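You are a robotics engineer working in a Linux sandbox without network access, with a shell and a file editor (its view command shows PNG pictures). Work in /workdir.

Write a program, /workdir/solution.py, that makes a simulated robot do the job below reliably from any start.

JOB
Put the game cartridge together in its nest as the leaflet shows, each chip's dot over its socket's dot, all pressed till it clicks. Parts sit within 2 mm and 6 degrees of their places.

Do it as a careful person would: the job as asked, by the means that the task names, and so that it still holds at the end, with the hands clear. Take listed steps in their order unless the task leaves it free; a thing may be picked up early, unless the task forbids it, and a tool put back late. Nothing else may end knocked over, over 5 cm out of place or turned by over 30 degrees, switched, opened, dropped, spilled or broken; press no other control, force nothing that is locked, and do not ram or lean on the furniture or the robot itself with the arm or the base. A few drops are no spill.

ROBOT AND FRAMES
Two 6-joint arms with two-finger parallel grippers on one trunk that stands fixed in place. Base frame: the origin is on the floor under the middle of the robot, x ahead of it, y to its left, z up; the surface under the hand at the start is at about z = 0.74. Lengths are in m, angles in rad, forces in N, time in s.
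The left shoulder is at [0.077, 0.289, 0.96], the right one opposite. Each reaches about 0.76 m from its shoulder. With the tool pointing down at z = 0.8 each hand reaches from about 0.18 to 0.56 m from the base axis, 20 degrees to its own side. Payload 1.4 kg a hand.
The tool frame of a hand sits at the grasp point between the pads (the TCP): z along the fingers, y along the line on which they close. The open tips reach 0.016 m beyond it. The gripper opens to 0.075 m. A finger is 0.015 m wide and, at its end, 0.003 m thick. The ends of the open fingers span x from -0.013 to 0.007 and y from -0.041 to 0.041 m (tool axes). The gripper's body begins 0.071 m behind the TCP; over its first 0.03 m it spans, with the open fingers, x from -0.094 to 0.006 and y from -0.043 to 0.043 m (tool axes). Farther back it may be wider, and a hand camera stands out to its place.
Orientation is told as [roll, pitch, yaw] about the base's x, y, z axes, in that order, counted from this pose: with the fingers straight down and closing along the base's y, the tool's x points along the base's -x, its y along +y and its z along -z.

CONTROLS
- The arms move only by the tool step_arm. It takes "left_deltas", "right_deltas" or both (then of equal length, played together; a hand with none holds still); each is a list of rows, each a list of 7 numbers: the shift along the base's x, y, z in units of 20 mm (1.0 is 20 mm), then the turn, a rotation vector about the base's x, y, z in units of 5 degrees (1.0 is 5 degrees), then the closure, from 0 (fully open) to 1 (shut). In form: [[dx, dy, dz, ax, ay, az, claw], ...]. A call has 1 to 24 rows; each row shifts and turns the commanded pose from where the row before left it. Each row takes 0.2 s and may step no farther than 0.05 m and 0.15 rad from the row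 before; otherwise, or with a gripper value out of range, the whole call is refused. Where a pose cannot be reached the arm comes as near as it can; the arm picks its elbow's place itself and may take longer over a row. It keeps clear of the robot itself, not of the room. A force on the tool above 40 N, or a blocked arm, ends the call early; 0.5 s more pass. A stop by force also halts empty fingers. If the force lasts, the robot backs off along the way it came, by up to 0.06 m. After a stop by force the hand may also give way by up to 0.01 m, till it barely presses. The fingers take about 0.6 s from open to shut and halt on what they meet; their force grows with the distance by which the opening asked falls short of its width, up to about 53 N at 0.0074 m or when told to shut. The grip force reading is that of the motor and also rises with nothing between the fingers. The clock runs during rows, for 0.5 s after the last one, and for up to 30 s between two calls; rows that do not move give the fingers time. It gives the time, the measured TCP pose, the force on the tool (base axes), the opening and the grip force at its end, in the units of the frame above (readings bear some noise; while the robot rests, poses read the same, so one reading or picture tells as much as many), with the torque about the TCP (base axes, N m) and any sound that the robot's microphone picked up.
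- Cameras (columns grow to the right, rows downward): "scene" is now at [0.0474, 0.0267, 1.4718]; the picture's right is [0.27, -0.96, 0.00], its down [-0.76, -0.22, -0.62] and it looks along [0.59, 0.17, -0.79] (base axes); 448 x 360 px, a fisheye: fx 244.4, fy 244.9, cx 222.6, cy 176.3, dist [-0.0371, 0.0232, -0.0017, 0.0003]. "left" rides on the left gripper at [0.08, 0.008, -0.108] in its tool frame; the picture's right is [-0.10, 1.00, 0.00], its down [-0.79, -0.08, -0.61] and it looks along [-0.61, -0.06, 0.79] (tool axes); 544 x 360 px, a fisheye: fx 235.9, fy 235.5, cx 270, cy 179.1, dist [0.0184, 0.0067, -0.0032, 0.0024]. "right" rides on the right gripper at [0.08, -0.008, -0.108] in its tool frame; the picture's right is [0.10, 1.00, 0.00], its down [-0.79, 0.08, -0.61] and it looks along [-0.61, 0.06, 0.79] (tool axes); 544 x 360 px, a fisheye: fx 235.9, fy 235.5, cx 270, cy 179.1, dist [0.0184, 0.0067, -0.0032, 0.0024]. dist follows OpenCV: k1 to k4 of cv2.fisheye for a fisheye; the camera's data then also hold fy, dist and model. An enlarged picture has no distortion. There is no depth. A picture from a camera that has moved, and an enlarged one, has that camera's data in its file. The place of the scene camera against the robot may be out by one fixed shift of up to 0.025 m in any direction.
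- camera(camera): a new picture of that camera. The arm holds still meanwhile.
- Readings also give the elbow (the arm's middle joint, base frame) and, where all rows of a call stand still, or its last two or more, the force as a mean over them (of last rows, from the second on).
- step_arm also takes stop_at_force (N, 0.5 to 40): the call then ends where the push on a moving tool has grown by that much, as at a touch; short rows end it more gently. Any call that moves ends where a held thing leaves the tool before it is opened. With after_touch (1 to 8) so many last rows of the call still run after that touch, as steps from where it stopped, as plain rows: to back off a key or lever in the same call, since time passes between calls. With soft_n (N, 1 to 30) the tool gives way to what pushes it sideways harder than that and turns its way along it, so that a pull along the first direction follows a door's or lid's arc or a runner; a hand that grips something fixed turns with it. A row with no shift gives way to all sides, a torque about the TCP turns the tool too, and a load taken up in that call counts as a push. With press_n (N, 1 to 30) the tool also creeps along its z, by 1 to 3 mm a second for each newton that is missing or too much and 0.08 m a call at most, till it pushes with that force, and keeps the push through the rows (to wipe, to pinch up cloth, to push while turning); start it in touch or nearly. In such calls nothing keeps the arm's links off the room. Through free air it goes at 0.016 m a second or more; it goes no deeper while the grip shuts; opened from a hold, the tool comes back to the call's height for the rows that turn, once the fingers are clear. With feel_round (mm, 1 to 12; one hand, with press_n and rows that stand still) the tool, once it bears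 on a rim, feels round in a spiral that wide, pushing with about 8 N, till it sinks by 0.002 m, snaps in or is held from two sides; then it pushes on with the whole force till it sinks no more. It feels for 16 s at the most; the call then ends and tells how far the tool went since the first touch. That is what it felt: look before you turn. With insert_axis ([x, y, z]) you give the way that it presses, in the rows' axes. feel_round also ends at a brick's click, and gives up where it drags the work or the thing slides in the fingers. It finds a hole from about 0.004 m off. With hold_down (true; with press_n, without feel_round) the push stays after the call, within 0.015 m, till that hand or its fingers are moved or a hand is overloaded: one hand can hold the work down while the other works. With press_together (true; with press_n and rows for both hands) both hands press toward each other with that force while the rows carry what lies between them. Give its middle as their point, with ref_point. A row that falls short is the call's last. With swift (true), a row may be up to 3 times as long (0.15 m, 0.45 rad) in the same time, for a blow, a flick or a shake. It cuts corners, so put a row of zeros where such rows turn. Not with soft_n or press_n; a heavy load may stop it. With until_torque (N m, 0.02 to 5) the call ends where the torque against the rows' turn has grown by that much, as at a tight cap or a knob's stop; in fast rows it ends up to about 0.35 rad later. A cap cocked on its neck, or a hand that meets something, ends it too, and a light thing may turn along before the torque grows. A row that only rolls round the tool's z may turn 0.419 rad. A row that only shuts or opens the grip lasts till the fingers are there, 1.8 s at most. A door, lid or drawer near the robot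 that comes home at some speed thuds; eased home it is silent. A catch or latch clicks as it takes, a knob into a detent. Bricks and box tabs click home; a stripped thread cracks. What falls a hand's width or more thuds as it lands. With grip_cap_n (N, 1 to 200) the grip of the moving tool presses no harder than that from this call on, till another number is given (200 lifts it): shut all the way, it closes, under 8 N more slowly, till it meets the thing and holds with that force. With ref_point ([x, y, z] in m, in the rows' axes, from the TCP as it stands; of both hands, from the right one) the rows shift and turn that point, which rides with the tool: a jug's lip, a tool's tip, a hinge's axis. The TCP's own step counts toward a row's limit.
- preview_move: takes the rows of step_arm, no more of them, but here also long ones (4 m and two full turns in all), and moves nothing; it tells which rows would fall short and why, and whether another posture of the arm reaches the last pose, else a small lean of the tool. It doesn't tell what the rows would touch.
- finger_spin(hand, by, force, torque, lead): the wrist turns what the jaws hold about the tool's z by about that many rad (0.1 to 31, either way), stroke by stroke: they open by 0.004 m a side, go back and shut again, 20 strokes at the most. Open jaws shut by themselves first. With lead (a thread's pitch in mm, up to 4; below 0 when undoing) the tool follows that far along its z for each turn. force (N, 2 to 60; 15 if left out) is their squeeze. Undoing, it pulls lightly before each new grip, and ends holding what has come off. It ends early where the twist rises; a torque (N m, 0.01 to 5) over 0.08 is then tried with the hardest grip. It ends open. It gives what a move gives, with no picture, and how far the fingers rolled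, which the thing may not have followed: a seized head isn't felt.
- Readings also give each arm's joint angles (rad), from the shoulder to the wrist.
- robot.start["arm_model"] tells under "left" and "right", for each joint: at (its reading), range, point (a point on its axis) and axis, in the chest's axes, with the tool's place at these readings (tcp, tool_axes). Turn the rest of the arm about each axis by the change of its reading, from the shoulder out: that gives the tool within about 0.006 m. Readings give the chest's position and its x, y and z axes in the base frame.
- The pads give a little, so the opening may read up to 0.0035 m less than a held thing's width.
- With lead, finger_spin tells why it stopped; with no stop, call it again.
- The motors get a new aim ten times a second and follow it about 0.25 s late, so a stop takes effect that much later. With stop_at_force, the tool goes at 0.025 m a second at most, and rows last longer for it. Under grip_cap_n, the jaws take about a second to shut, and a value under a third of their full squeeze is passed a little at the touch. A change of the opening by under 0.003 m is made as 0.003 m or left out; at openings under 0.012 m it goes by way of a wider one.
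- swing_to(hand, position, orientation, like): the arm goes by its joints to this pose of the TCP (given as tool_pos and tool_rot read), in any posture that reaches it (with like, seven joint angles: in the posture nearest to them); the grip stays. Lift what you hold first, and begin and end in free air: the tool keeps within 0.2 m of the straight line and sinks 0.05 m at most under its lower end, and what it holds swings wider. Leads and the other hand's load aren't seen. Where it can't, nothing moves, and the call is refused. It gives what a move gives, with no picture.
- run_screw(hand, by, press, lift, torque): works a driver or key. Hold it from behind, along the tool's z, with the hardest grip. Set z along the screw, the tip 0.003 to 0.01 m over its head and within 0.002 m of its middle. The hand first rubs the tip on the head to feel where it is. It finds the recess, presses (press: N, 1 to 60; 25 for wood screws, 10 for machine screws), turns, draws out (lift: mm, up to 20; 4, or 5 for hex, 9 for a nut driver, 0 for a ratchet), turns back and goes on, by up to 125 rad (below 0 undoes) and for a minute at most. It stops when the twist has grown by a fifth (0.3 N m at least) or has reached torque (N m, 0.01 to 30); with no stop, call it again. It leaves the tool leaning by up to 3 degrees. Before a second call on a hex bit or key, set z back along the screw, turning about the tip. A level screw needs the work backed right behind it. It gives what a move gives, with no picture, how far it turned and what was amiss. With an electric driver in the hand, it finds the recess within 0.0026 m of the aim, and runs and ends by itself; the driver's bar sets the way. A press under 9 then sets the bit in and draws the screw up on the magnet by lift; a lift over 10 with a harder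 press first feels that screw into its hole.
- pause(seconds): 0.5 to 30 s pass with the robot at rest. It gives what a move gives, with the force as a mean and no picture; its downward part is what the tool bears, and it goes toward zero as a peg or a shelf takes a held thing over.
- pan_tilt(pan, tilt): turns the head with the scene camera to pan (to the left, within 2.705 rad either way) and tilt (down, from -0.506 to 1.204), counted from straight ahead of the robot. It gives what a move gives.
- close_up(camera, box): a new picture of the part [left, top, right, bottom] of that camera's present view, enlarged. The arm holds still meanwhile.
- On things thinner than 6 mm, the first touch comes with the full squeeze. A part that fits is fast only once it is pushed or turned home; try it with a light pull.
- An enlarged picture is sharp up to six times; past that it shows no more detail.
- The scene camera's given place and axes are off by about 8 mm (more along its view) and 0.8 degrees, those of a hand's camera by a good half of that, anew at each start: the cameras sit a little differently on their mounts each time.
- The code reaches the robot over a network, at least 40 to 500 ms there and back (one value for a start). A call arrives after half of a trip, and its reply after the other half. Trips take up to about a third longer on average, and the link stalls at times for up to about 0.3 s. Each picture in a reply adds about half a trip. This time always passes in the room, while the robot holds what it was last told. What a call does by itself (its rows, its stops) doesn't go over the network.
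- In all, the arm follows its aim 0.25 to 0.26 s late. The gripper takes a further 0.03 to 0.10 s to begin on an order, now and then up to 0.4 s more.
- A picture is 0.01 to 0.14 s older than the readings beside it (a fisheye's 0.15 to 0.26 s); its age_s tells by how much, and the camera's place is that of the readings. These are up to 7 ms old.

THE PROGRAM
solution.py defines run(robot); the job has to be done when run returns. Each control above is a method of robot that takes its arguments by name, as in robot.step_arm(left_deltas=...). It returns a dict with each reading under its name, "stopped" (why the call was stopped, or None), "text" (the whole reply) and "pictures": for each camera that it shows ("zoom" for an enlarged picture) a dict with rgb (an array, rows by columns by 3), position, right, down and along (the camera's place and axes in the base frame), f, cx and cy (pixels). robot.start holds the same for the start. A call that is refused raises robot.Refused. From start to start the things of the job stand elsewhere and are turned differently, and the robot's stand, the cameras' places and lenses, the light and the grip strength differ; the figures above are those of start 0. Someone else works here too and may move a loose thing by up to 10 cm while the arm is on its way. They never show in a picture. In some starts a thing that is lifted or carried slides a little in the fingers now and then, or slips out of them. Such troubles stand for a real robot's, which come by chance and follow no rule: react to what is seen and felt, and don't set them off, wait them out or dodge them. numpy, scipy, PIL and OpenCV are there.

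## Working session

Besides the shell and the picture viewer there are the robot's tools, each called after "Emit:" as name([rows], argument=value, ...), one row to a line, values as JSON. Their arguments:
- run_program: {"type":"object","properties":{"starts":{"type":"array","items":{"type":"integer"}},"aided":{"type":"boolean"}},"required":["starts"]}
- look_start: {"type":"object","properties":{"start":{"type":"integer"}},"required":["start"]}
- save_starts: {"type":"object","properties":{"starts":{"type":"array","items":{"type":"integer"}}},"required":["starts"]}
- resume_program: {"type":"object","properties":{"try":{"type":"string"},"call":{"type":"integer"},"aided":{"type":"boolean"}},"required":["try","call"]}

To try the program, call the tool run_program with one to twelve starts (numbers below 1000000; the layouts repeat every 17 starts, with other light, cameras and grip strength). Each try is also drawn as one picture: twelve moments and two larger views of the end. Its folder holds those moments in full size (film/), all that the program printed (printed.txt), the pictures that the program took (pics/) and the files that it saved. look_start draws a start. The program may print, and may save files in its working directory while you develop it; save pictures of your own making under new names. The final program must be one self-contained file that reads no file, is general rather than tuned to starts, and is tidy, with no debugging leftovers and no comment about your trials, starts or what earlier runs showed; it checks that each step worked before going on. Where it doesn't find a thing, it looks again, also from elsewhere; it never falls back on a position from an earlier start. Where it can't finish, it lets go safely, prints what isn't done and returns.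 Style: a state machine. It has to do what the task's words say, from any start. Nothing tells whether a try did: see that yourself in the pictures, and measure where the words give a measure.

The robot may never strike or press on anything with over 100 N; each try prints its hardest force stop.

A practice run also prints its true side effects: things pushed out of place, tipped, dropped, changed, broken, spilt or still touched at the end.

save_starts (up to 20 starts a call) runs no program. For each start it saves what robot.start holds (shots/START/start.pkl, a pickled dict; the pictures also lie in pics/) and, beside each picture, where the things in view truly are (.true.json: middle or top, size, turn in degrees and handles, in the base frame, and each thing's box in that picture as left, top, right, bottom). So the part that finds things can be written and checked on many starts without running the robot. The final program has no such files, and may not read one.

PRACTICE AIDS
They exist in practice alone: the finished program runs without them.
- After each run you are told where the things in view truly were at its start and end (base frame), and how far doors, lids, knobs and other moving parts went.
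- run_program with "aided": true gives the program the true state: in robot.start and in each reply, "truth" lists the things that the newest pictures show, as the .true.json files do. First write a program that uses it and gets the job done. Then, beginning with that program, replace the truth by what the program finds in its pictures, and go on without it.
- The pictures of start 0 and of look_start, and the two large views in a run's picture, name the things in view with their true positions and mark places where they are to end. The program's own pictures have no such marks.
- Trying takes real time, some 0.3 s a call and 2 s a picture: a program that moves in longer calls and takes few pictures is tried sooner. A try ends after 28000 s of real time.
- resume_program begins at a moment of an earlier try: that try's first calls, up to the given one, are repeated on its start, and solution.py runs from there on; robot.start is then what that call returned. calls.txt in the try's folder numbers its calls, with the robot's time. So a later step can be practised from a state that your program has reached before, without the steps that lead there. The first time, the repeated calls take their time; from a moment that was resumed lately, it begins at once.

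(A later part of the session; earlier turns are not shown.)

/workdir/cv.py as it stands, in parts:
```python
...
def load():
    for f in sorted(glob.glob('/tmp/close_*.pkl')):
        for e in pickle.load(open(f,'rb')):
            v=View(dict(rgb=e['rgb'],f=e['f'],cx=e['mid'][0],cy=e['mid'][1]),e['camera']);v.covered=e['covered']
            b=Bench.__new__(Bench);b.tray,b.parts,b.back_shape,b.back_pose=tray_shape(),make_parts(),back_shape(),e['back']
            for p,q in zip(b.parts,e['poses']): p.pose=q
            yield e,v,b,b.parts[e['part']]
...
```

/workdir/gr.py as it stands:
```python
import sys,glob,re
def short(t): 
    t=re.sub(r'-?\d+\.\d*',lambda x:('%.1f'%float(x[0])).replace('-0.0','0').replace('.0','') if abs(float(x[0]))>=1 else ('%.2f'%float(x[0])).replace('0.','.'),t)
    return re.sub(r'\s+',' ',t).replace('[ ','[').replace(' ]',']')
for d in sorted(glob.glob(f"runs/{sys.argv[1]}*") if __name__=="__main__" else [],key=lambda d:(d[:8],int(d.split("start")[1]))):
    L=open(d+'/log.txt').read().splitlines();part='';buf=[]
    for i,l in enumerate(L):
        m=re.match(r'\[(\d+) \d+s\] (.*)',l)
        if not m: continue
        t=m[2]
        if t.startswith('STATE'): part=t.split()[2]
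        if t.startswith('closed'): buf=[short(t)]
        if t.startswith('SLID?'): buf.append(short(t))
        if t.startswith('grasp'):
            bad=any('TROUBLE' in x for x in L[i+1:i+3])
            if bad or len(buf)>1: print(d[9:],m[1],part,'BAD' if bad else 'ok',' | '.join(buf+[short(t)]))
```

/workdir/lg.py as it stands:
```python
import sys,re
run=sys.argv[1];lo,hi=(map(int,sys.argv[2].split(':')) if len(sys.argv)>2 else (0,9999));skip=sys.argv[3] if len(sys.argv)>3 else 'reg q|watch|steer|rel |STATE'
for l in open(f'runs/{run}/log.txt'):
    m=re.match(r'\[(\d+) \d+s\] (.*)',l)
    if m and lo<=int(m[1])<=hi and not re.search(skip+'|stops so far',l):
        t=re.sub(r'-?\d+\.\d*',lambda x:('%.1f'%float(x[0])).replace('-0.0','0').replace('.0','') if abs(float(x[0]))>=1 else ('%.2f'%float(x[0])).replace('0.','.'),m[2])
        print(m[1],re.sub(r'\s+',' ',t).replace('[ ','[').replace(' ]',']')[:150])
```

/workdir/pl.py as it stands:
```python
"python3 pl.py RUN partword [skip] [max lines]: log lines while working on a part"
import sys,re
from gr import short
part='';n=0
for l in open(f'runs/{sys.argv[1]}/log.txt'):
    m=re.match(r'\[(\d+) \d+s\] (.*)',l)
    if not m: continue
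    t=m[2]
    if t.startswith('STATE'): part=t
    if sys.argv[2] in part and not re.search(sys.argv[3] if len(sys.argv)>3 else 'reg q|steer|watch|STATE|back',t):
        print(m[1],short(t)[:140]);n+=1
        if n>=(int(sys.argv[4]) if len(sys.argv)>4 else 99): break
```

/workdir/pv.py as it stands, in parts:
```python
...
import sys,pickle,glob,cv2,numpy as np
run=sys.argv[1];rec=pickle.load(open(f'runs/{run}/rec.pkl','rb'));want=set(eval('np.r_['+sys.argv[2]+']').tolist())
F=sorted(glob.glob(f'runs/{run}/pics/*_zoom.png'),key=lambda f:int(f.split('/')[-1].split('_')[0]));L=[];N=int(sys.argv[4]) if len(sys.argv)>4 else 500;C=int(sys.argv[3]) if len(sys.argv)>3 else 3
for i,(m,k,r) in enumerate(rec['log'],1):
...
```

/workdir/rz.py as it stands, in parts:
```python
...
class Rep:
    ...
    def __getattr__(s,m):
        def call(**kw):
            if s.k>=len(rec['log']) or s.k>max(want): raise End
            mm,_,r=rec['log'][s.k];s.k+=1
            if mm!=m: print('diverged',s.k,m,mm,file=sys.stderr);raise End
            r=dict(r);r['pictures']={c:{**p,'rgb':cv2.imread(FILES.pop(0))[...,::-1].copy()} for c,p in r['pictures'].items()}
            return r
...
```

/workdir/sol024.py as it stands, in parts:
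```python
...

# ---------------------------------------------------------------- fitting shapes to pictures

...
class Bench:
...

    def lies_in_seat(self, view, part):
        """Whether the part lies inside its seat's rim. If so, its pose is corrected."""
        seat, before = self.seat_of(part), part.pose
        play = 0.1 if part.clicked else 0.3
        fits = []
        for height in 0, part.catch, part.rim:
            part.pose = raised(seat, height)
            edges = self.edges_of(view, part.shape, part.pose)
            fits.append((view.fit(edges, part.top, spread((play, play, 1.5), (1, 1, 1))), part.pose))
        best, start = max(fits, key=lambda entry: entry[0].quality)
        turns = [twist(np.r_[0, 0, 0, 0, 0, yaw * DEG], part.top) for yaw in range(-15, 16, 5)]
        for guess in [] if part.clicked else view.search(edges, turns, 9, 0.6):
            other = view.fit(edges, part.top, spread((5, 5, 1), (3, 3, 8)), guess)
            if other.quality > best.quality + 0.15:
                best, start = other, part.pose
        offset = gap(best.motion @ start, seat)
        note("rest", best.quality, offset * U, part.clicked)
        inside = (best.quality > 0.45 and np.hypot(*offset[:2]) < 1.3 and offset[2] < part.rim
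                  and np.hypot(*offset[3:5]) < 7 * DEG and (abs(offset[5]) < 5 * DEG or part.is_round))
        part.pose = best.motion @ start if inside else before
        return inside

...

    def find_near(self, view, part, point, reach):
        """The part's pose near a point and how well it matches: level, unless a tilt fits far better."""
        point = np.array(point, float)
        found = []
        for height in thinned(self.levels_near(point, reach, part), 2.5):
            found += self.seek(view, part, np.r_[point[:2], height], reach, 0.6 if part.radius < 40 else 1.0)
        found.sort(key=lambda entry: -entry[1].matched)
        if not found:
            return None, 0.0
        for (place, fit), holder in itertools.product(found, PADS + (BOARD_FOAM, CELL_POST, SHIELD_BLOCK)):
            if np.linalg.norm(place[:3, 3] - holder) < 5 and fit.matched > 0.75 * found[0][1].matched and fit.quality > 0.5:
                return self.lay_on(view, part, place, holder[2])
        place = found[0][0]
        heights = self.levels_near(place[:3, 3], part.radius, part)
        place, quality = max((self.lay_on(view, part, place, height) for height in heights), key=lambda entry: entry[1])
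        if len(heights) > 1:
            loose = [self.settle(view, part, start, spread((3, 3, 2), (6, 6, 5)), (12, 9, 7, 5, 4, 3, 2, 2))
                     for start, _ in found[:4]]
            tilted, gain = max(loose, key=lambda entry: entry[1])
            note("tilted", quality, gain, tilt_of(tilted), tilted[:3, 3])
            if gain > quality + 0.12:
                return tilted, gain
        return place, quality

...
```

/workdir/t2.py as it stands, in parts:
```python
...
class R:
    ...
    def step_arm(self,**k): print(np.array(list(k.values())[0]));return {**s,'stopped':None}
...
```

Emit:
resume_program(try="024_start27", call=369)

```text
start 27: the program ran to its end; ended at 394 s after 1 calls; force stops 0; side effects: none; picture: runs/029_start27/film.png
truly, at the start (base frame, m): cartridge board middle [0.445, 0.25, 0.763], turned 90.0 degrees; game chip middle [0.46, -0.015, 0.762], turned -90.0 degrees; save chip middle [0.39, -0.015, 0.762], turned 90.0 degrees; lock chip middle [0.32, -0.015, 0.762], turned 0.0 degrees; coin cell middle [0.425, -0.08, 0.759], turned -90.0 degrees; tin shield middle [0.355, -0.08, 0.759], turned -90.0 degrees; cartridge front shell middle [0.309, 0.304, 0.754], turned -36.0 degrees; cartridge back shell middle [0.41, 0.11, 0.76], turned -90.0 degrees; teal job tray middle [0.375, 0.11, 0.767], turned -90.0 degrees; white parts box inner wall middle [0.322, -0.6, 0.741], turned to 0.0 degrees (shut 90.0, open 0.0); white parts box wall top middle [0.322, -0.625, 0.741], turned to -0.0 degrees (shut 90.0, open 0.0); white parts box front wall middle [0.322, -0.651, 0.741], turned to -0.0 degrees (shut 90.0, open 0.0); leaflet middle [0.63, 0.11, 0.873], turned -90.0 degrees; white parts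 box right front ear middle [0.213, -0.648, 0.741], turned to -0.0 degrees (shut 90.0, open 0.0); white parts box left front ear middle [0.431, -0.648, 0.741], turned to -0.0 degrees (shut 90.0, open 0.0); white parts box middle [0.322, -0.75, 0.741], turned -180.0 degrees
truly, at the end (base frame, m): cartridge board middle [0.409, 0.111, 0.763], turned -90.0 degrees; game chip middle [0.423, 0.119, 0.766], turned -89.0 degrees; save chip middle [0.396, 0.124, 0.766], turned -90.0 degrees; lock chip middle [0.396, 0.099, 0.766], turned -90.0 degrees; coin cell middle [0.422, 0.083, 0.764], turned 113.0 degrees; tin shield middle [0.395, 0.083, 0.766], turned -91.0 degrees; cartridge front shell middle [0.309, 0.304, 0.754], turned -36.0 degrees; cartridge back shell middle [0.409, 0.111, 0.76], turned -90.0 degrees; teal job tray middle [0.375, 0.11, 0.767], turned -90.0 degrees; leaflet middle [0.63, 0.11, 0.873], turned -90.0 degrees; white parts box inner wall middle [0.322, -0.6, 0.741], turned to 0.0 degrees (shut 90.0, open 0.0); white parts box wall top middle [0.322, -0.625, 0.741], turned to -0.0 degrees (shut 90.0, open 0.0); white parts box front wall middle [0.322, -0.651, 0.741], turned to -0.0 degrees (shut 90.0, open 0.0); white parts box right front ear middle [0.213, -0.648, 0.741], turned to -0.0 degrees (shut 90.0, open 0.0); white parts box left front ear middle [0.431, -0.648, 0.741], turned to -0.0 degrees (shut 90.0, open 0.0); white parts box middle [0.322, -0.75, 0.741], turned -180.0 degrees
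truly, parts that move: white parts box inner wall turns from 90 (shut) to 0 (open) degrees: 0 at the start, 0 to 0 on the way, 0 at the end; white parts box wall top turns from 90 (shut) to 0 (open) degrees: -0 at the start, -0 to -0 on the way, -0 at the end; white parts box front wall turns from 90 (shut) to 0 (open) degrees: -0 at the start, -0 to -0 on the way, -0 at the end; white parts box right front ear turns from 90 (shut) to 0 (open) degrees: -0 at the start, -0 to -0 on the way, -0 at the end; white parts box left front ear turns from 90 (shut) to 0 (open) degrees: -0 at the start, -0 to -0 on the way, -0 at the end
393.50 w28.2
```

```bash
cd /workdir && cat > solution.py <<'E'
def run(robot):
    def rd(r): return "%.2f w%.1f f%.1f"%(r["time_s"],1e3*r["left_gripper_width"],r["left_finger_force"])+(r["stopped"] or "")+"".join(l for l in r["text"].splitlines() if l.startswith("heard"))
    print(rd(robot.step_arm(left_deltas=[[0,0,0,0,0,0,1]]*2,grip_cap_n=5)))
    print(rd(robot.step_arm(left_deltas=[[0,0,0,0,0,0,0.6267]]*2)))
    print(rd(robot.step_arm(left_deltas=[[0,0,0,0,0,0,0.2]]*2)))
    print(rd(robot.step_arm(left_deltas=[[0,0,0,0,0,0,0.6267]]*2)))
E
sed -i 's/0,0,0,0,0,0,0.2\]/0,0,1,0,0,0,0.6267]/; s/^    print(rd(robot.step_arm(left_deltas=\[\[0,0,0,0,0,0,0.6267\]\]\*2)))$/&/' solution.py; echo '    print(rd(robot.step_arm(left_deltas=[[0,0,0,0,0,0,0]]*2)))
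    print(rd(robot.step_arm(left_deltas=[[0,0,0,0,0,0,1]]*2)))' >> solution.py
```

```text
(no output)
```

Emit:
resume_program(try="024_start27", call=369)

```text
start 27: the program ran to its end; ended at 403 s after 6 calls; force stops 0; side effects: none; picture: runs/030_start27/film.png
truly, at the start (base frame, m): cartridge board middle [0.445, 0.25, 0.763], turned 90.0 degrees; game chip middle [0.46, -0.015, 0.762], turned -90.0 degrees; save chip middle [0.39, -0.015, 0.762], turned 90.0 degrees; lock chip middle [0.32, -0.015, 0.762], turned 0.0 degrees; coin cell middle [0.425, -0.08, 0.759], turned -90.0 degrees; tin shield middle [0.355, -0.08, 0.759], turned -90.0 degrees; cartridge front shell middle [0.309, 0.304, 0.754], turned -36.0 degrees; cartridge back shell middle [0.41, 0.11, 0.76], turned -90.0 degrees; teal job tray middle [0.375, 0.11, 0.767], turned -90.0 degrees; white parts box inner wall middle [0.322, -0.6, 0.741], turned to 0.0 degrees (shut 90.0, open 0.0); white parts box wall top middle [0.322, -0.625, 0.741], turned to -0.0 degrees (shut 90.0, open 0.0); white parts box front wall middle [0.322, -0.651, 0.741], turned to -0.0 degrees (shut 90.0, open 0.0); leaflet middle [0.63, 0.11, 0.873], turned -90.0 degrees; white parts box right front ear middle [0.213, -0.648, 0.741], turned to -0.0 degrees (shut 90.0, open 0.0); white parts box left front ear middle [0.431, -0.648, 0.741], turned to -0.0 degrees (shut 90.0, open 0.0); white parts box middle [0.322, -0.75, 0.741], turned -180.0 degrees
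truly, at the end (base frame, m): cartridge board middle [0.409, 0.111, 0.763], turned -90.0 degrees; game chip middle [0.423, 0.119, 0.766], turned -89.0 degrees; save chip middle [0.396, 0.124, 0.766], turned -90.0 degrees; lock chip middle [0.396, 0.099, 0.766], turned -90.0 degrees; coin cell middle [0.422, 0.083, 0.764], turned 113.0 degrees; tin shield middle [0.393, 0.017, 0.757], turned 89.0 degrees; cartridge front shell middle [0.309, 0.304, 0.754], turned -36.0 degrees; cartridge back shell middle [0.409, 0.111, 0.76], turned -90.0 degrees; teal job tray middle [0.375, 0.11, 0.767], turned -90.0 degrees; leaflet middle [0.63, 0.11, 0.873], turned -90.0 degrees; white parts box inner wall middle [0.322, -0.6, 0.741], turned to 0.0 degrees (shut 90.0, open 0.0); white parts box wall top middle [0.322, -0.625, 0.741], turned to -0.0 degrees (shut 90.0, open 0.0); white parts box front wall middle [0.322, -0.651, 0.741], turned to -0.0 degrees (shut 90.0, open 0.0); white parts box right front ear middle [0.213, -0.648, 0.741], turned to -0.0 degrees (shut 90.0, open 0.0); white parts box left front ear middle [0.431, -0.648, 0.741], turned to -0.0 degrees (shut 90.0, open 0.0); white parts box middle [0.322, -0.75, 0.741], turned -180.0 degrees
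truly, parts that move: white parts box inner wall turns from 90 (shut) to 0 (open) degrees: 0 at the start, 0 to 0 on the way, 0 at the end; white parts box wall top turns from 90 (shut) to 0 (open) degrees: -0 at the start, -0 to -0 on the way, -0 at the end; white parts box front wall turns from 90 (shut) to 0 (open) degrees: -0 at the start, -0 to -0 on the way, -0 at the end; white parts box right front ear turns from 90 (shut) to 0 (open) degrees: -0 at the start, -0 to -0 on the way, -0 at the end; white parts box left front ear turns from 90 (shut) to 0 (open) degrees: -0 at the start, -0 to -0 on the way, -0 at the end
392.70 w17.7 f8.9
393.90 w27.7 f0.1
394.90 w27.7 f0.0
395.90 w27.7 f0.1
397.10 w74.6 f0.0
402.90 w0.0 f17.8
```

```bash
cd /workdir && python3 lg.py 024_start27 328:372 'STATE|back' | cut -c1-110 | head -60; python3 rz.py 024_start27 sol024.py 334,347,349,351,366,368 5 20 3 480 v/a.png
```

```text
329  reg q .97 408 [-.13 .35 -.59 -.06 .22 .23] sd [.80 .80 .90]
329 steer [1.1 -1.7 .82 -.03 -.13 .32] .31 1.1
331  reg q .93 401 [.62 .31 .61 .03 -.13 -.11] sd [.90 .80 .90]
331 steer [-2.2 1.1 -2.7 .45 .41 .55] .16 4.2
334  reg q .93 382 [.24 -1.2 .05 -.16 -.11 -.15] sd [.90 .80 .90]
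334 steer [1.4 -1.1 2.8 .36 -.11 .13] .27 4.1
336  reg q .97 383 [-.58 1.1 -.80 .22 .11 .13] sd [.90 .80 .90]
336 steer [1.9 -2 2.7 .13 -.28 .15] .46 4.2
339  reg q .94 388 [.44 .13 .21 .10 -.19 -.24] sd [.90 .80 .90]
339 steer [.76 -1.1 1.2 .24 -.02 -.44] .63 2
342  reg q .92 397 [-1 .29 .16 .08 .18 .09] sd [.90 .80 .90]
342 steer [-1.5 2 -2.4 .75 .35 -.41] .38 3.8
344  reg q .95 396 [.68 -1.4 .52 -.24 -.12 .20] sd [.90 .80 .90]
344 steer [-1.6 1.3 -1 .69 .34 .19] 1.4 1.9
347  reg q .96 391 [-.38 -.05 -.66 -.01 .06 -.10] sd [.90 .80 .90]
347 steer [1.2 -.84 -.63 .21 -.31 .28] .95 1.3
348 closed 17.2 [-1.2 .84 .63 -.21 .31 -.28] [-.09 .85 -.11 .17 .01 .00]
349  reg q .98 121 [-.16 .25 .09 .08 .00 .02] sd [.90 .80 .90]
349 grasp .87 [-.06 3 .40 -.12 .05 .30] [-1.4 -1 .20 .17 .27 -.56]
351  reg q 1 131 [.45 .13 -.92 .03 -.03 .02] sd [.90 .80 .90]
351 watch .95 [.05 .00 .02 -.04 .31 .06]
354  reg q .80 1718 [-2.1 -1.2 2.7 -.29 .13 .19] sd [2.6 2.4 2.4]
354 watch .97 [-.05 .00 -.01 -.03 -.38 .03]
356  reg q .78 1647 [1.3 1.4 .92 -.24 -.06 .16] sd [.80 .80 .80]
356 watch .85 [.05 -.00 .04 .01 .01 -.02]
358  reg q .76 1637 [.55 -.33 -.16 .11 -.17 -.21] sd [.80 .80 .80]
358 SLID? .67 [1, 1, 1, 1, 1] .93
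358 watch 1 [-.11 -.00 .16 .28 -2.4 1.6]
358 steer [-.79 .24 -1.1 2.5 .20 1.7] 1.4 1.8
360  reg q .75 1626 [-.39 -.17 -.46 -.04 .07 -.16] sd [.80 .80 .80]
360 SLID? .69 [1, 1, 1, 1, 1] 1
360 watch 1 [-.09 -.00 .21 .25 -2.3 1.5]
360 steer [-.00 .58 -.97 2.4 .03 .90] 1.3 1.7
363  reg q .76 1636 [-.68 -.12 .07 .03 .04 .11] sd [.80 .80 .80]
363 SLID? .69 [.89, .89, .89, .89, .89] 1
363 watch .89 [-.02 -.00 .34 .22 -1.6 1.3]
363 steer [-.58 -.36 -.94 1.5 .18 .48] .97 1.7
366  reg q .76 1630 [-.44 -1.1 -.17 -.12 .06 -.01] sd [.80 .80 .80]
366 SLID? .72 [1, 1, 1, .79, 1] .95
366 watch 1 [-.10 -.00 .20 .23 -2.4 1.4]
366 steer [-.14 .41 -1.1 2.5 .09 .61] 1.4 1.5
368  reg q .72 1601 [.47 -.05 .93 .01 -.10 -.05] sd [.80 .80 .70]
368 watch .97 [.07 .00 .07 -.04 -.53 .05]
368 landed [-.67 .31 1.7 -.43 .21 .84] 1 3.3
370 let go 10.2
372  reg q .80 1688 [.08 .61 -1 .12 .01 .14] sd [.80 .80 .80]
372 rest .90 [-1.8 .26 -.15 -1.2 .39 -.09] False
372 TROUBLE it is not in its seat
```

View /workdir/v/a.png

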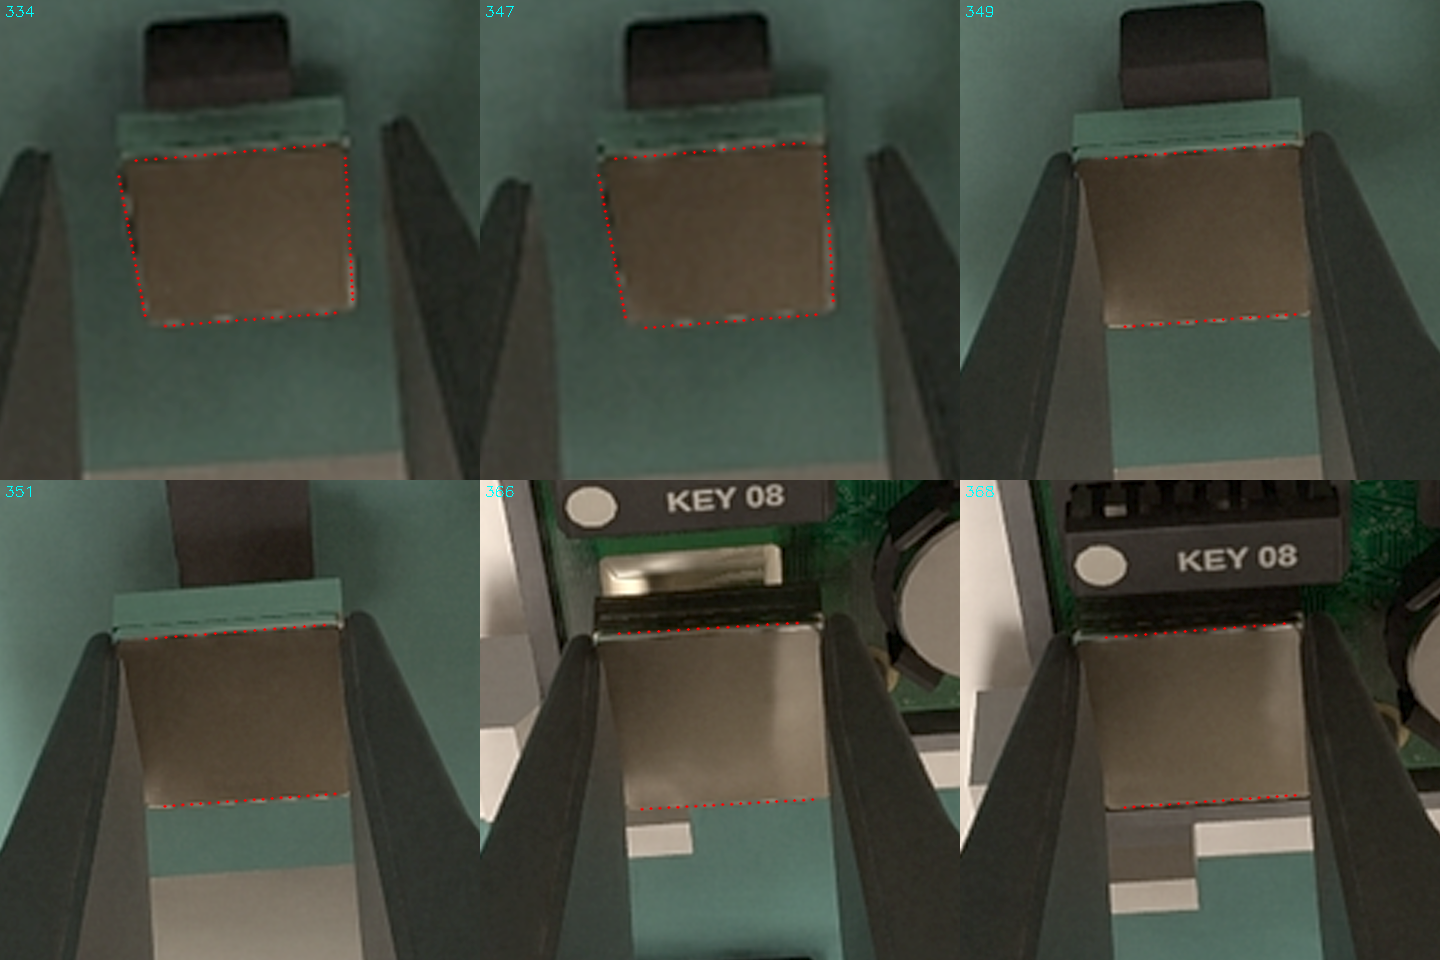

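```bash
cd /workdir && ls runs/025_start27/pics runs/028_start27/pics | head -40; python3 - <<'E'
import cv2,glob,numpy as np
F=sorted(glob.glob('/workdir/runs/025_start27/pics/*zoom.png'))+sorted(glob.glob('/workdir/runs/028_start27/pics/*zoom.png'))[1:]
F=F[:3]+[F[4],F[6],F[8]]
L=[(255*(cv2.resize(cv2.imread(f),(520,520),interpolation=cv2.INTER_AREA)/255)**.7).astype(np.uint8) for f in F]
cv2.imwrite('/workdir/v/a.png',np.vstack([np.hstack(L[:3]),np.hstack(L[3:6])]))
E
```

```text
runs/025_start27/pics:
411_zoom.json
411_zoom.png
413_zoom.json
413_zoom.png
415_zoom.json
415_zoom.png

runs/028_start27/pics:
412_zoom.json
412_zoom.png
415_zoom.json
415_zoom.png
437_zoom.json
437_zoom.png
459_zoom.json
459_zoom.png
481_zoom.json
481_zoom.png
503_zoom.json
503_zoom.png
525_zoom.json
525_zoom.png
545_zoom.json
545_zoom.png
```

View /workdir/v/a.png

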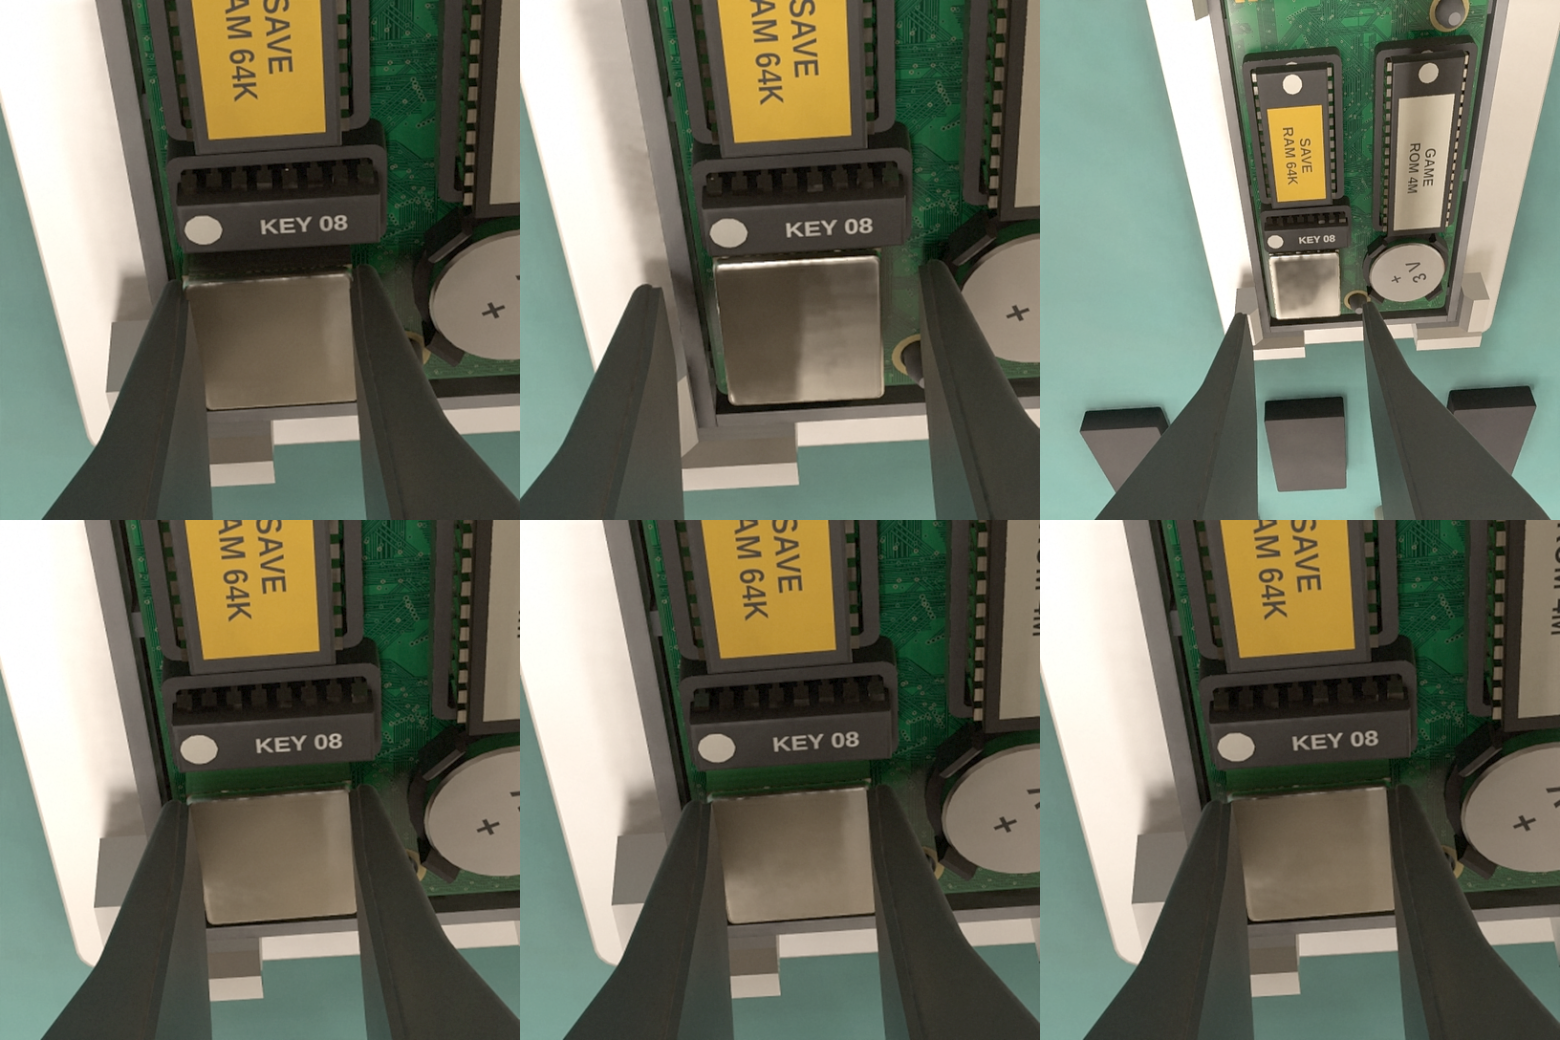

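```bash
cd /workdir && cat > solution.py <<'E'
def run(robot):
    def pic(): robot.close_up(camera="left", box=[225, 110, 315, 200])
    def rd(r): return "%.2f %s %s w%.1f "%(r["time_s"],r["left_tool_pos"],r["left_wrist_force"],1e3*r["left_gripper_width"])+(r["stopped"] or "")+"".join(l for l in r["text"].splitlines() if l.startswith("heard"))
    print(robot.start["left_tool_pos"])
    print(rd(robot.step_arm(left_deltas=[[-0.253, 0.17, -0.601, 0.208, 0.303, -0.018, 1.0]]+[[0,0,0,0,0,0,1]]*2)));pic()
    for k in range(4):
        print(rd(robot.step_arm(left_deltas=[[0,0,-0.35,0,0,0,1]]+[[0,0,0,0,0,0,1]]*2)));pic()
    print(rd(robot.step_arm(left_deltas=[[0.253, -0.17, 0.601+1.4, -0.208, -0.303, 0.018, 1.0]]+[[0,0,0,0,0,0,1]]*2)))
    print(rd(robot.step_arm(left_deltas=[[0,0,0,0,0,0,0.6267]]*2)));pic()
E
```

```text
(no output)
```

Emit:
resume_program(try="024_start27", call=369)

```text
start 27: the program ran to its end; ended at 401 s after 13 calls; force stops 0; side effects: cart back is still touched; picture: runs/031_start27/film.png
truly, at the start (base frame, m): cartridge board middle [0.445, 0.25, 0.763], turned 90.0 degrees; game chip middle [0.46, -0.015, 0.762], turned -90.0 degrees; save chip middle [0.39, -0.015, 0.762], turned 90.0 degrees; lock chip middle [0.32, -0.015, 0.762], turned 0.0 degrees; coin cell middle [0.425, -0.08, 0.759], turned -90.0 degrees; tin shield middle [0.355, -0.08, 0.759], turned -90.0 degrees; cartridge front shell middle [0.309, 0.304, 0.754], turned -36.0 degrees; cartridge back shell middle [0.41, 0.11, 0.76], turned -90.0 degrees; teal job tray middle [0.375, 0.11, 0.767], turned -90.0 degrees; white parts box inner wall middle [0.322, -0.6, 0.741], turned to 0.0 degrees (shut 90.0, open 0.0); white parts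 box wall top middle [0.322, -0.625, 0.741], turned to -0.0 degrees (shut 90.0, open 0.0); white parts box front wall middle [0.322, -0.651, 0.741], turned to -0.0 degrees (shut 90.0, open 0.0); leaflet middle [0.63, 0.11, 0.873], turned -90.0 degrees; white parts box right front ear middle [0.213, -0.648, 0.741], turned to -0.0 degrees (shut 90.0, open 0.0); white parts box left front ear middle [0.431, -0.648, 0.741], turned to -0.0 degrees (shut 90.0, open 0.0); white parts box middle [0.322, -0.75, 0.741], turned -180.0 degrees
truly, at the end (base frame, m): cartridge board middle [0.41, 0.111, 0.762], turned -90.0 degrees; game chip middle [0.424, 0.119, 0.766], turned -89.0 degrees; save chip middle [0.397, 0.124, 0.766], turned -90.0 degrees; lock chip middle [0.397, 0.099, 0.766], turned -90.0 degrees; coin cell middle [0.423, 0.083, 0.764], turned 113.0 degrees; tin shield middle [0.396, 0.08, 0.764], turned -89.0 degrees; cartridge front shell middle [0.309, 0.304, 0.754], turned -36.0 degrees; cartridge back shell middle [0.41, 0.111, 0.76], turned -90.0 degrees; teal job tray middle [0.375, 0.11, 0.767], turned -90.0 degrees; leaflet middle [0.63, 0.11, 0.873], turned -90.0 degrees; white parts box inner wall middle [0.322, -0.6, 0.741], turned to 0.0 degrees (shut 90.0, open 0.0); white parts box wall top middle [0.322, -0.625, 0.741], turned to -0.0 degrees (shut 90.0, open 0.0); white parts box front wall middle [0.322, -0.651, 0.741], turned to -0.0 degrees (shut 90.0, open 0.0); white parts box right front ear middle [0.213, -0.648, 0.741], turned to -0.0 degrees (shut 90.0, open 0.0); white parts box left front ear middle [0.431, -0.648, 0.741], turned to -0.0 degrees (shut 90.0, open 0.0); white parts box middle [0.322, -0.75, 0.741], turned -180.0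 degrees
truly, parts that move: white parts box inner wall turns from 90 (shut) to 0 (open) degrees: 0 at the start, 0 to 0 on the way, 0 at the end; white parts box wall top turns from 90 (shut) to 0 (open) degrees: -0 at the start, -0 to -0 on the way, -0 at the end; white parts box front wall turns from 90 (shut) to 0 (open) degrees: -0 at the start, -0 to -0 on the way, -0 at the end; white parts box right front ear turns from 90 (shut) to 0 (open) degrees: -0 at the start, -0 to -0 on the way, -0 at the end; white parts box left front ear turns from 90 (shut) to 0 (open) degrees: -0 at the start, -0 to -0 on the way, -0 at the end
[0.3929, 0.0894, 0.7816]
392.90 [0.3918, 0.0892, 0.7808] [-2.4, 2.2, 3.9] w17.2 
394.30 [0.3918, 0.0889, 0.7796] [-2.9, 2.3, 7.0] w17.2 
395.60 [0.3919, 0.0891, 0.7791] [-3.4, 2.8, 8.4] w17.2 
396.90 [0.3919, 0.0887, 0.7781] [-4.3, 2.0, 13.1] w17.2 
398.20 [0.3941, 0.0873, 0.7748] [-5.2, 1.9, 13.9] w17.2 heard: snap
399.50 [0.3949, 0.0873, 0.7773] [1.7, -1.8, -0.5] w17.2 
400.70 [0.3942, 0.0879, 0.7789] [1.5, -1.8, 0.6] w28.2
```

```bash
cd /workdir && python3 pl.py 024_start26 tin 'reg q|steer|watch|back|STATE' 6; python3 - <<'E'
import glob,re,collections
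D=collections.defaultdict(list)
for f in glob.glob('/workdir/runs/02[24]*/log.txt'):
    for l in open(f):
        t=l.split('] ',1)[-1].split()
        if not t: continue
        if t[0]=='STATE': part=t[2]
        if t[0]=='route': w=float(t[2])
        if t[0]=='closed' and float(t[1])>5: D[part,w].append(round(float(t[1])-w,1))
for k,v in sorted(D.items()): print(k,sorted(v))
E
python3 rz.py 024_start26 sol024.py 355:400 5 20 4 380 v/a.png
```

```text
376 seek 12 .80 [-53.5 -191.1 8 90 .00]
376 route right 18.1 -.02 10 True [-14 -30.9 13.1] 90
383 closed 19.1 [-.22 -.41 -.63 -.01 .33 .11] [-.21 -.07 -.40 .11 .00 .02]
384 grasp .55 [-.72 -.00 -.89 -.07 .27 .36] [.37 -.33 -.29 .19 .04 -.22]
396 SLID? .54 [.98, .98, .98, 1, 1] .90
396 SLID [.66 .02 1.3 .07 6.6 .55]
('board', 51.0) [-4.2, -4.2, -1.2, -1.2, -1.1, -1.1, -1.1, -1.1, -1.1, -1.1, -1.1, -1.1, -1.1, -1.1, -1.1, -1.1, -1.0, -1.0, -1.0, -1.0, -1.0, -1.0, -1.0, -0.8]
('coin', 19.6) [-1.4, -1.4, -1.4, -1.4, -1.3, -1.3, -1.3, -1.3, -1.2, -1.1, -1.1, -1.1, -1.1, -1.1, -1.1, -1.0, -1.0, -1.0, -1.0, -0.9]
('front', 58.0) [-0.7, -0.7, -0.7, -0.7, -0.6, -0.6, -0.6, -0.6, -0.6, -0.5, -0.5, -0.5, -0.5, -0.5, -0.5, -0.4, -0.4, -0.4, -0.4]
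('game', 15.8) [-0.9, -0.8, -0.7, -0.7, -0.6, -0.6, -0.6]
('game', 40.4) [-1.0, -0.9, -0.9, -0.9, -0.9, -0.9, -0.9, -0.8, -0.8, -0.8, -0.7, -0.7, -0.7, -0.6, -0.6]
('lock', 8.2) [-0.8]
('lock', 20.1) [-1.0, -0.9, -0.9, -0.9, -0.9, -0.9, -0.9, -0.9, -0.9, -0.9, -0.9, -0.9, -0.9, -0.9, -0.9, -0.9, -0.9, -0.8, -0.8, -0.7, -0.7, -0.7, -0.6, -0.6]
('save', 15.8) [-0.8, -0.8, -0.8, -0.8, -0.8, -0.8, -0.7, -0.7, -0.7, -0.7, -0.7, -0.6, -0.6, -0.6, -0.6, -0.6, -0.6, -0.6, -0.5, -0.5]
('save', 30.3) [-1.0, -0.9, -0.9, -0.9, -0.6, -0.6]
('tin', 18.1) [-1.0, -1.0, -0.9, -0.9, -0.9, -0.9, -0.8, -0.8, -0.8, -0.8, -0.8, -0.8, -0.7, -0.7, -0.7, -0.7, -0.7, -0.6, -0.6, -0.6, -0.6, -0.6, -0.6, -0.4, 1.0]
('tin', 20.05) [-6.2, -0.6]
```

View /workdir/v/a.png

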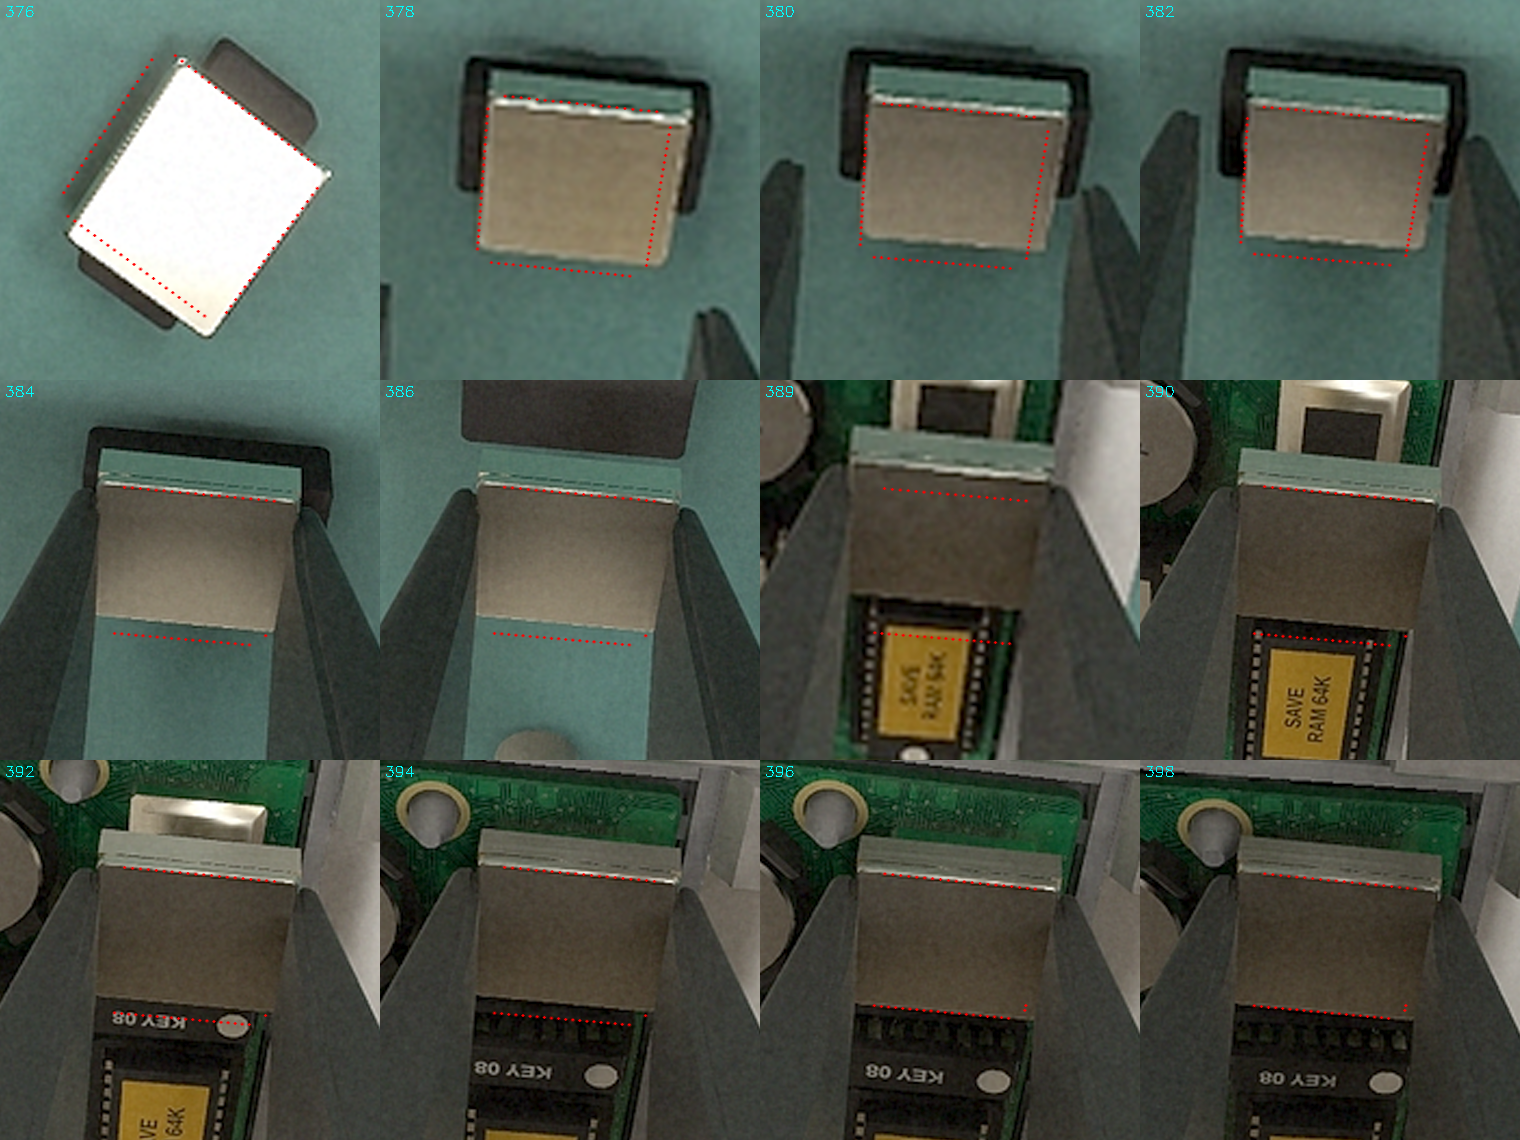

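```bash
cd /workdir && mkdir -p cache && cat > mkcache.py <<'E'
"python3 mkcache.py sol RUN...: views at find_near / lies_in_seat with the bench's state"
import sys,pickle,glob,cv2,numpy as np,importlib.util,io,contextlib,copy
for run in sys.argv[2:]:
    rec=pickle.load(open(f'runs/{run}/rec.pkl','rb'))
    spec=importlib.util.spec_from_file_location('sol',sys.argv[1]);S=importlib.util.module_from_spec(spec);spec.loader.exec_module(S)
    FILES=sorted(glob.glob(f'runs/{run}/pics/*_zoom.png'),key=lambda f:int(f.split('/')[-1].split('_')[0]));last=[None]
    class End(BaseException):pass
    class Rep:
        start=rec['start'];Refused=RuntimeError;k=0
        def __getattr__(s,m):
            def call(**kw):
                if s.k>=len(rec['log']): raise End
                mm,_,r=rec['log'][s.k];s.k+=1
                if mm!=m: print('diverged',run,s.k,m,mm,file=sys.stderr);raise End
                r=dict(r)
                if r['pictures']: last[0]=FILES[0]
                r['pictures']={c:{**p,'rgb':cv2.imread(FILES.pop(0))[...,::-1].copy()} for c,p in r['pictures'].items()}
                return r
            return call
    out=[]
    def wrap(name):
        f=getattr(S.Bench,name)
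        def g(b,view,part,*a):
            e=dict(kind=name,run=run,call=S.STATE['n'],file=last[0],camera=view.camera.copy(),f=view.focal,mid=view.middle,covered=np.packbits(view.covered),k=b.parts.index(part),args=copy.deepcopy(a),back=b.back_pose.copy(),
                   parts=[copy.deepcopy(dict(pose=p.pose,measured=p.measured,seated=p.seated,clicked=p.clicked,likely_at=p.likely_at)) for p in b.parts])
            r=f(b,view,part,*a);e['result']=copy.deepcopy(r);e['after']=copy.deepcopy(part.pose);out.append(e);return r
        setattr(S.Bench,name,g)
    wrap('find_near');wrap('lies_in_seat');S.STATE['draw']=lambda *a:0
    try:
        with contextlib.redirect_stdout(io.StringIO()): S.run(Rep())
    except End:pass
    pickle.dump(out,open(f'cache/{run}.pkl','wb'));print(run,len(out),flush=True)
E
export OMP_NUM_THREADS=1 OPENBLAS_NUM_THREADS=1
(python3 mkcache.py sol024.py 024_start26 024_start27 024_start22 024_start25 024_start17 024_start18 > /tmp/c1.txt 2>&1 &) ; (python3 mkcache.py sol024.py 024_start28 024_start23 024_start21 024_start24 024_start19 > /tmp/c2.txt 2>&1 &); sleep 200; cat /tmp/c1.txt /tmp/c2.txt
```

```text
024_start26 28
024_start28 29
024_start23 23
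024_start21 26
024_start24 21
```

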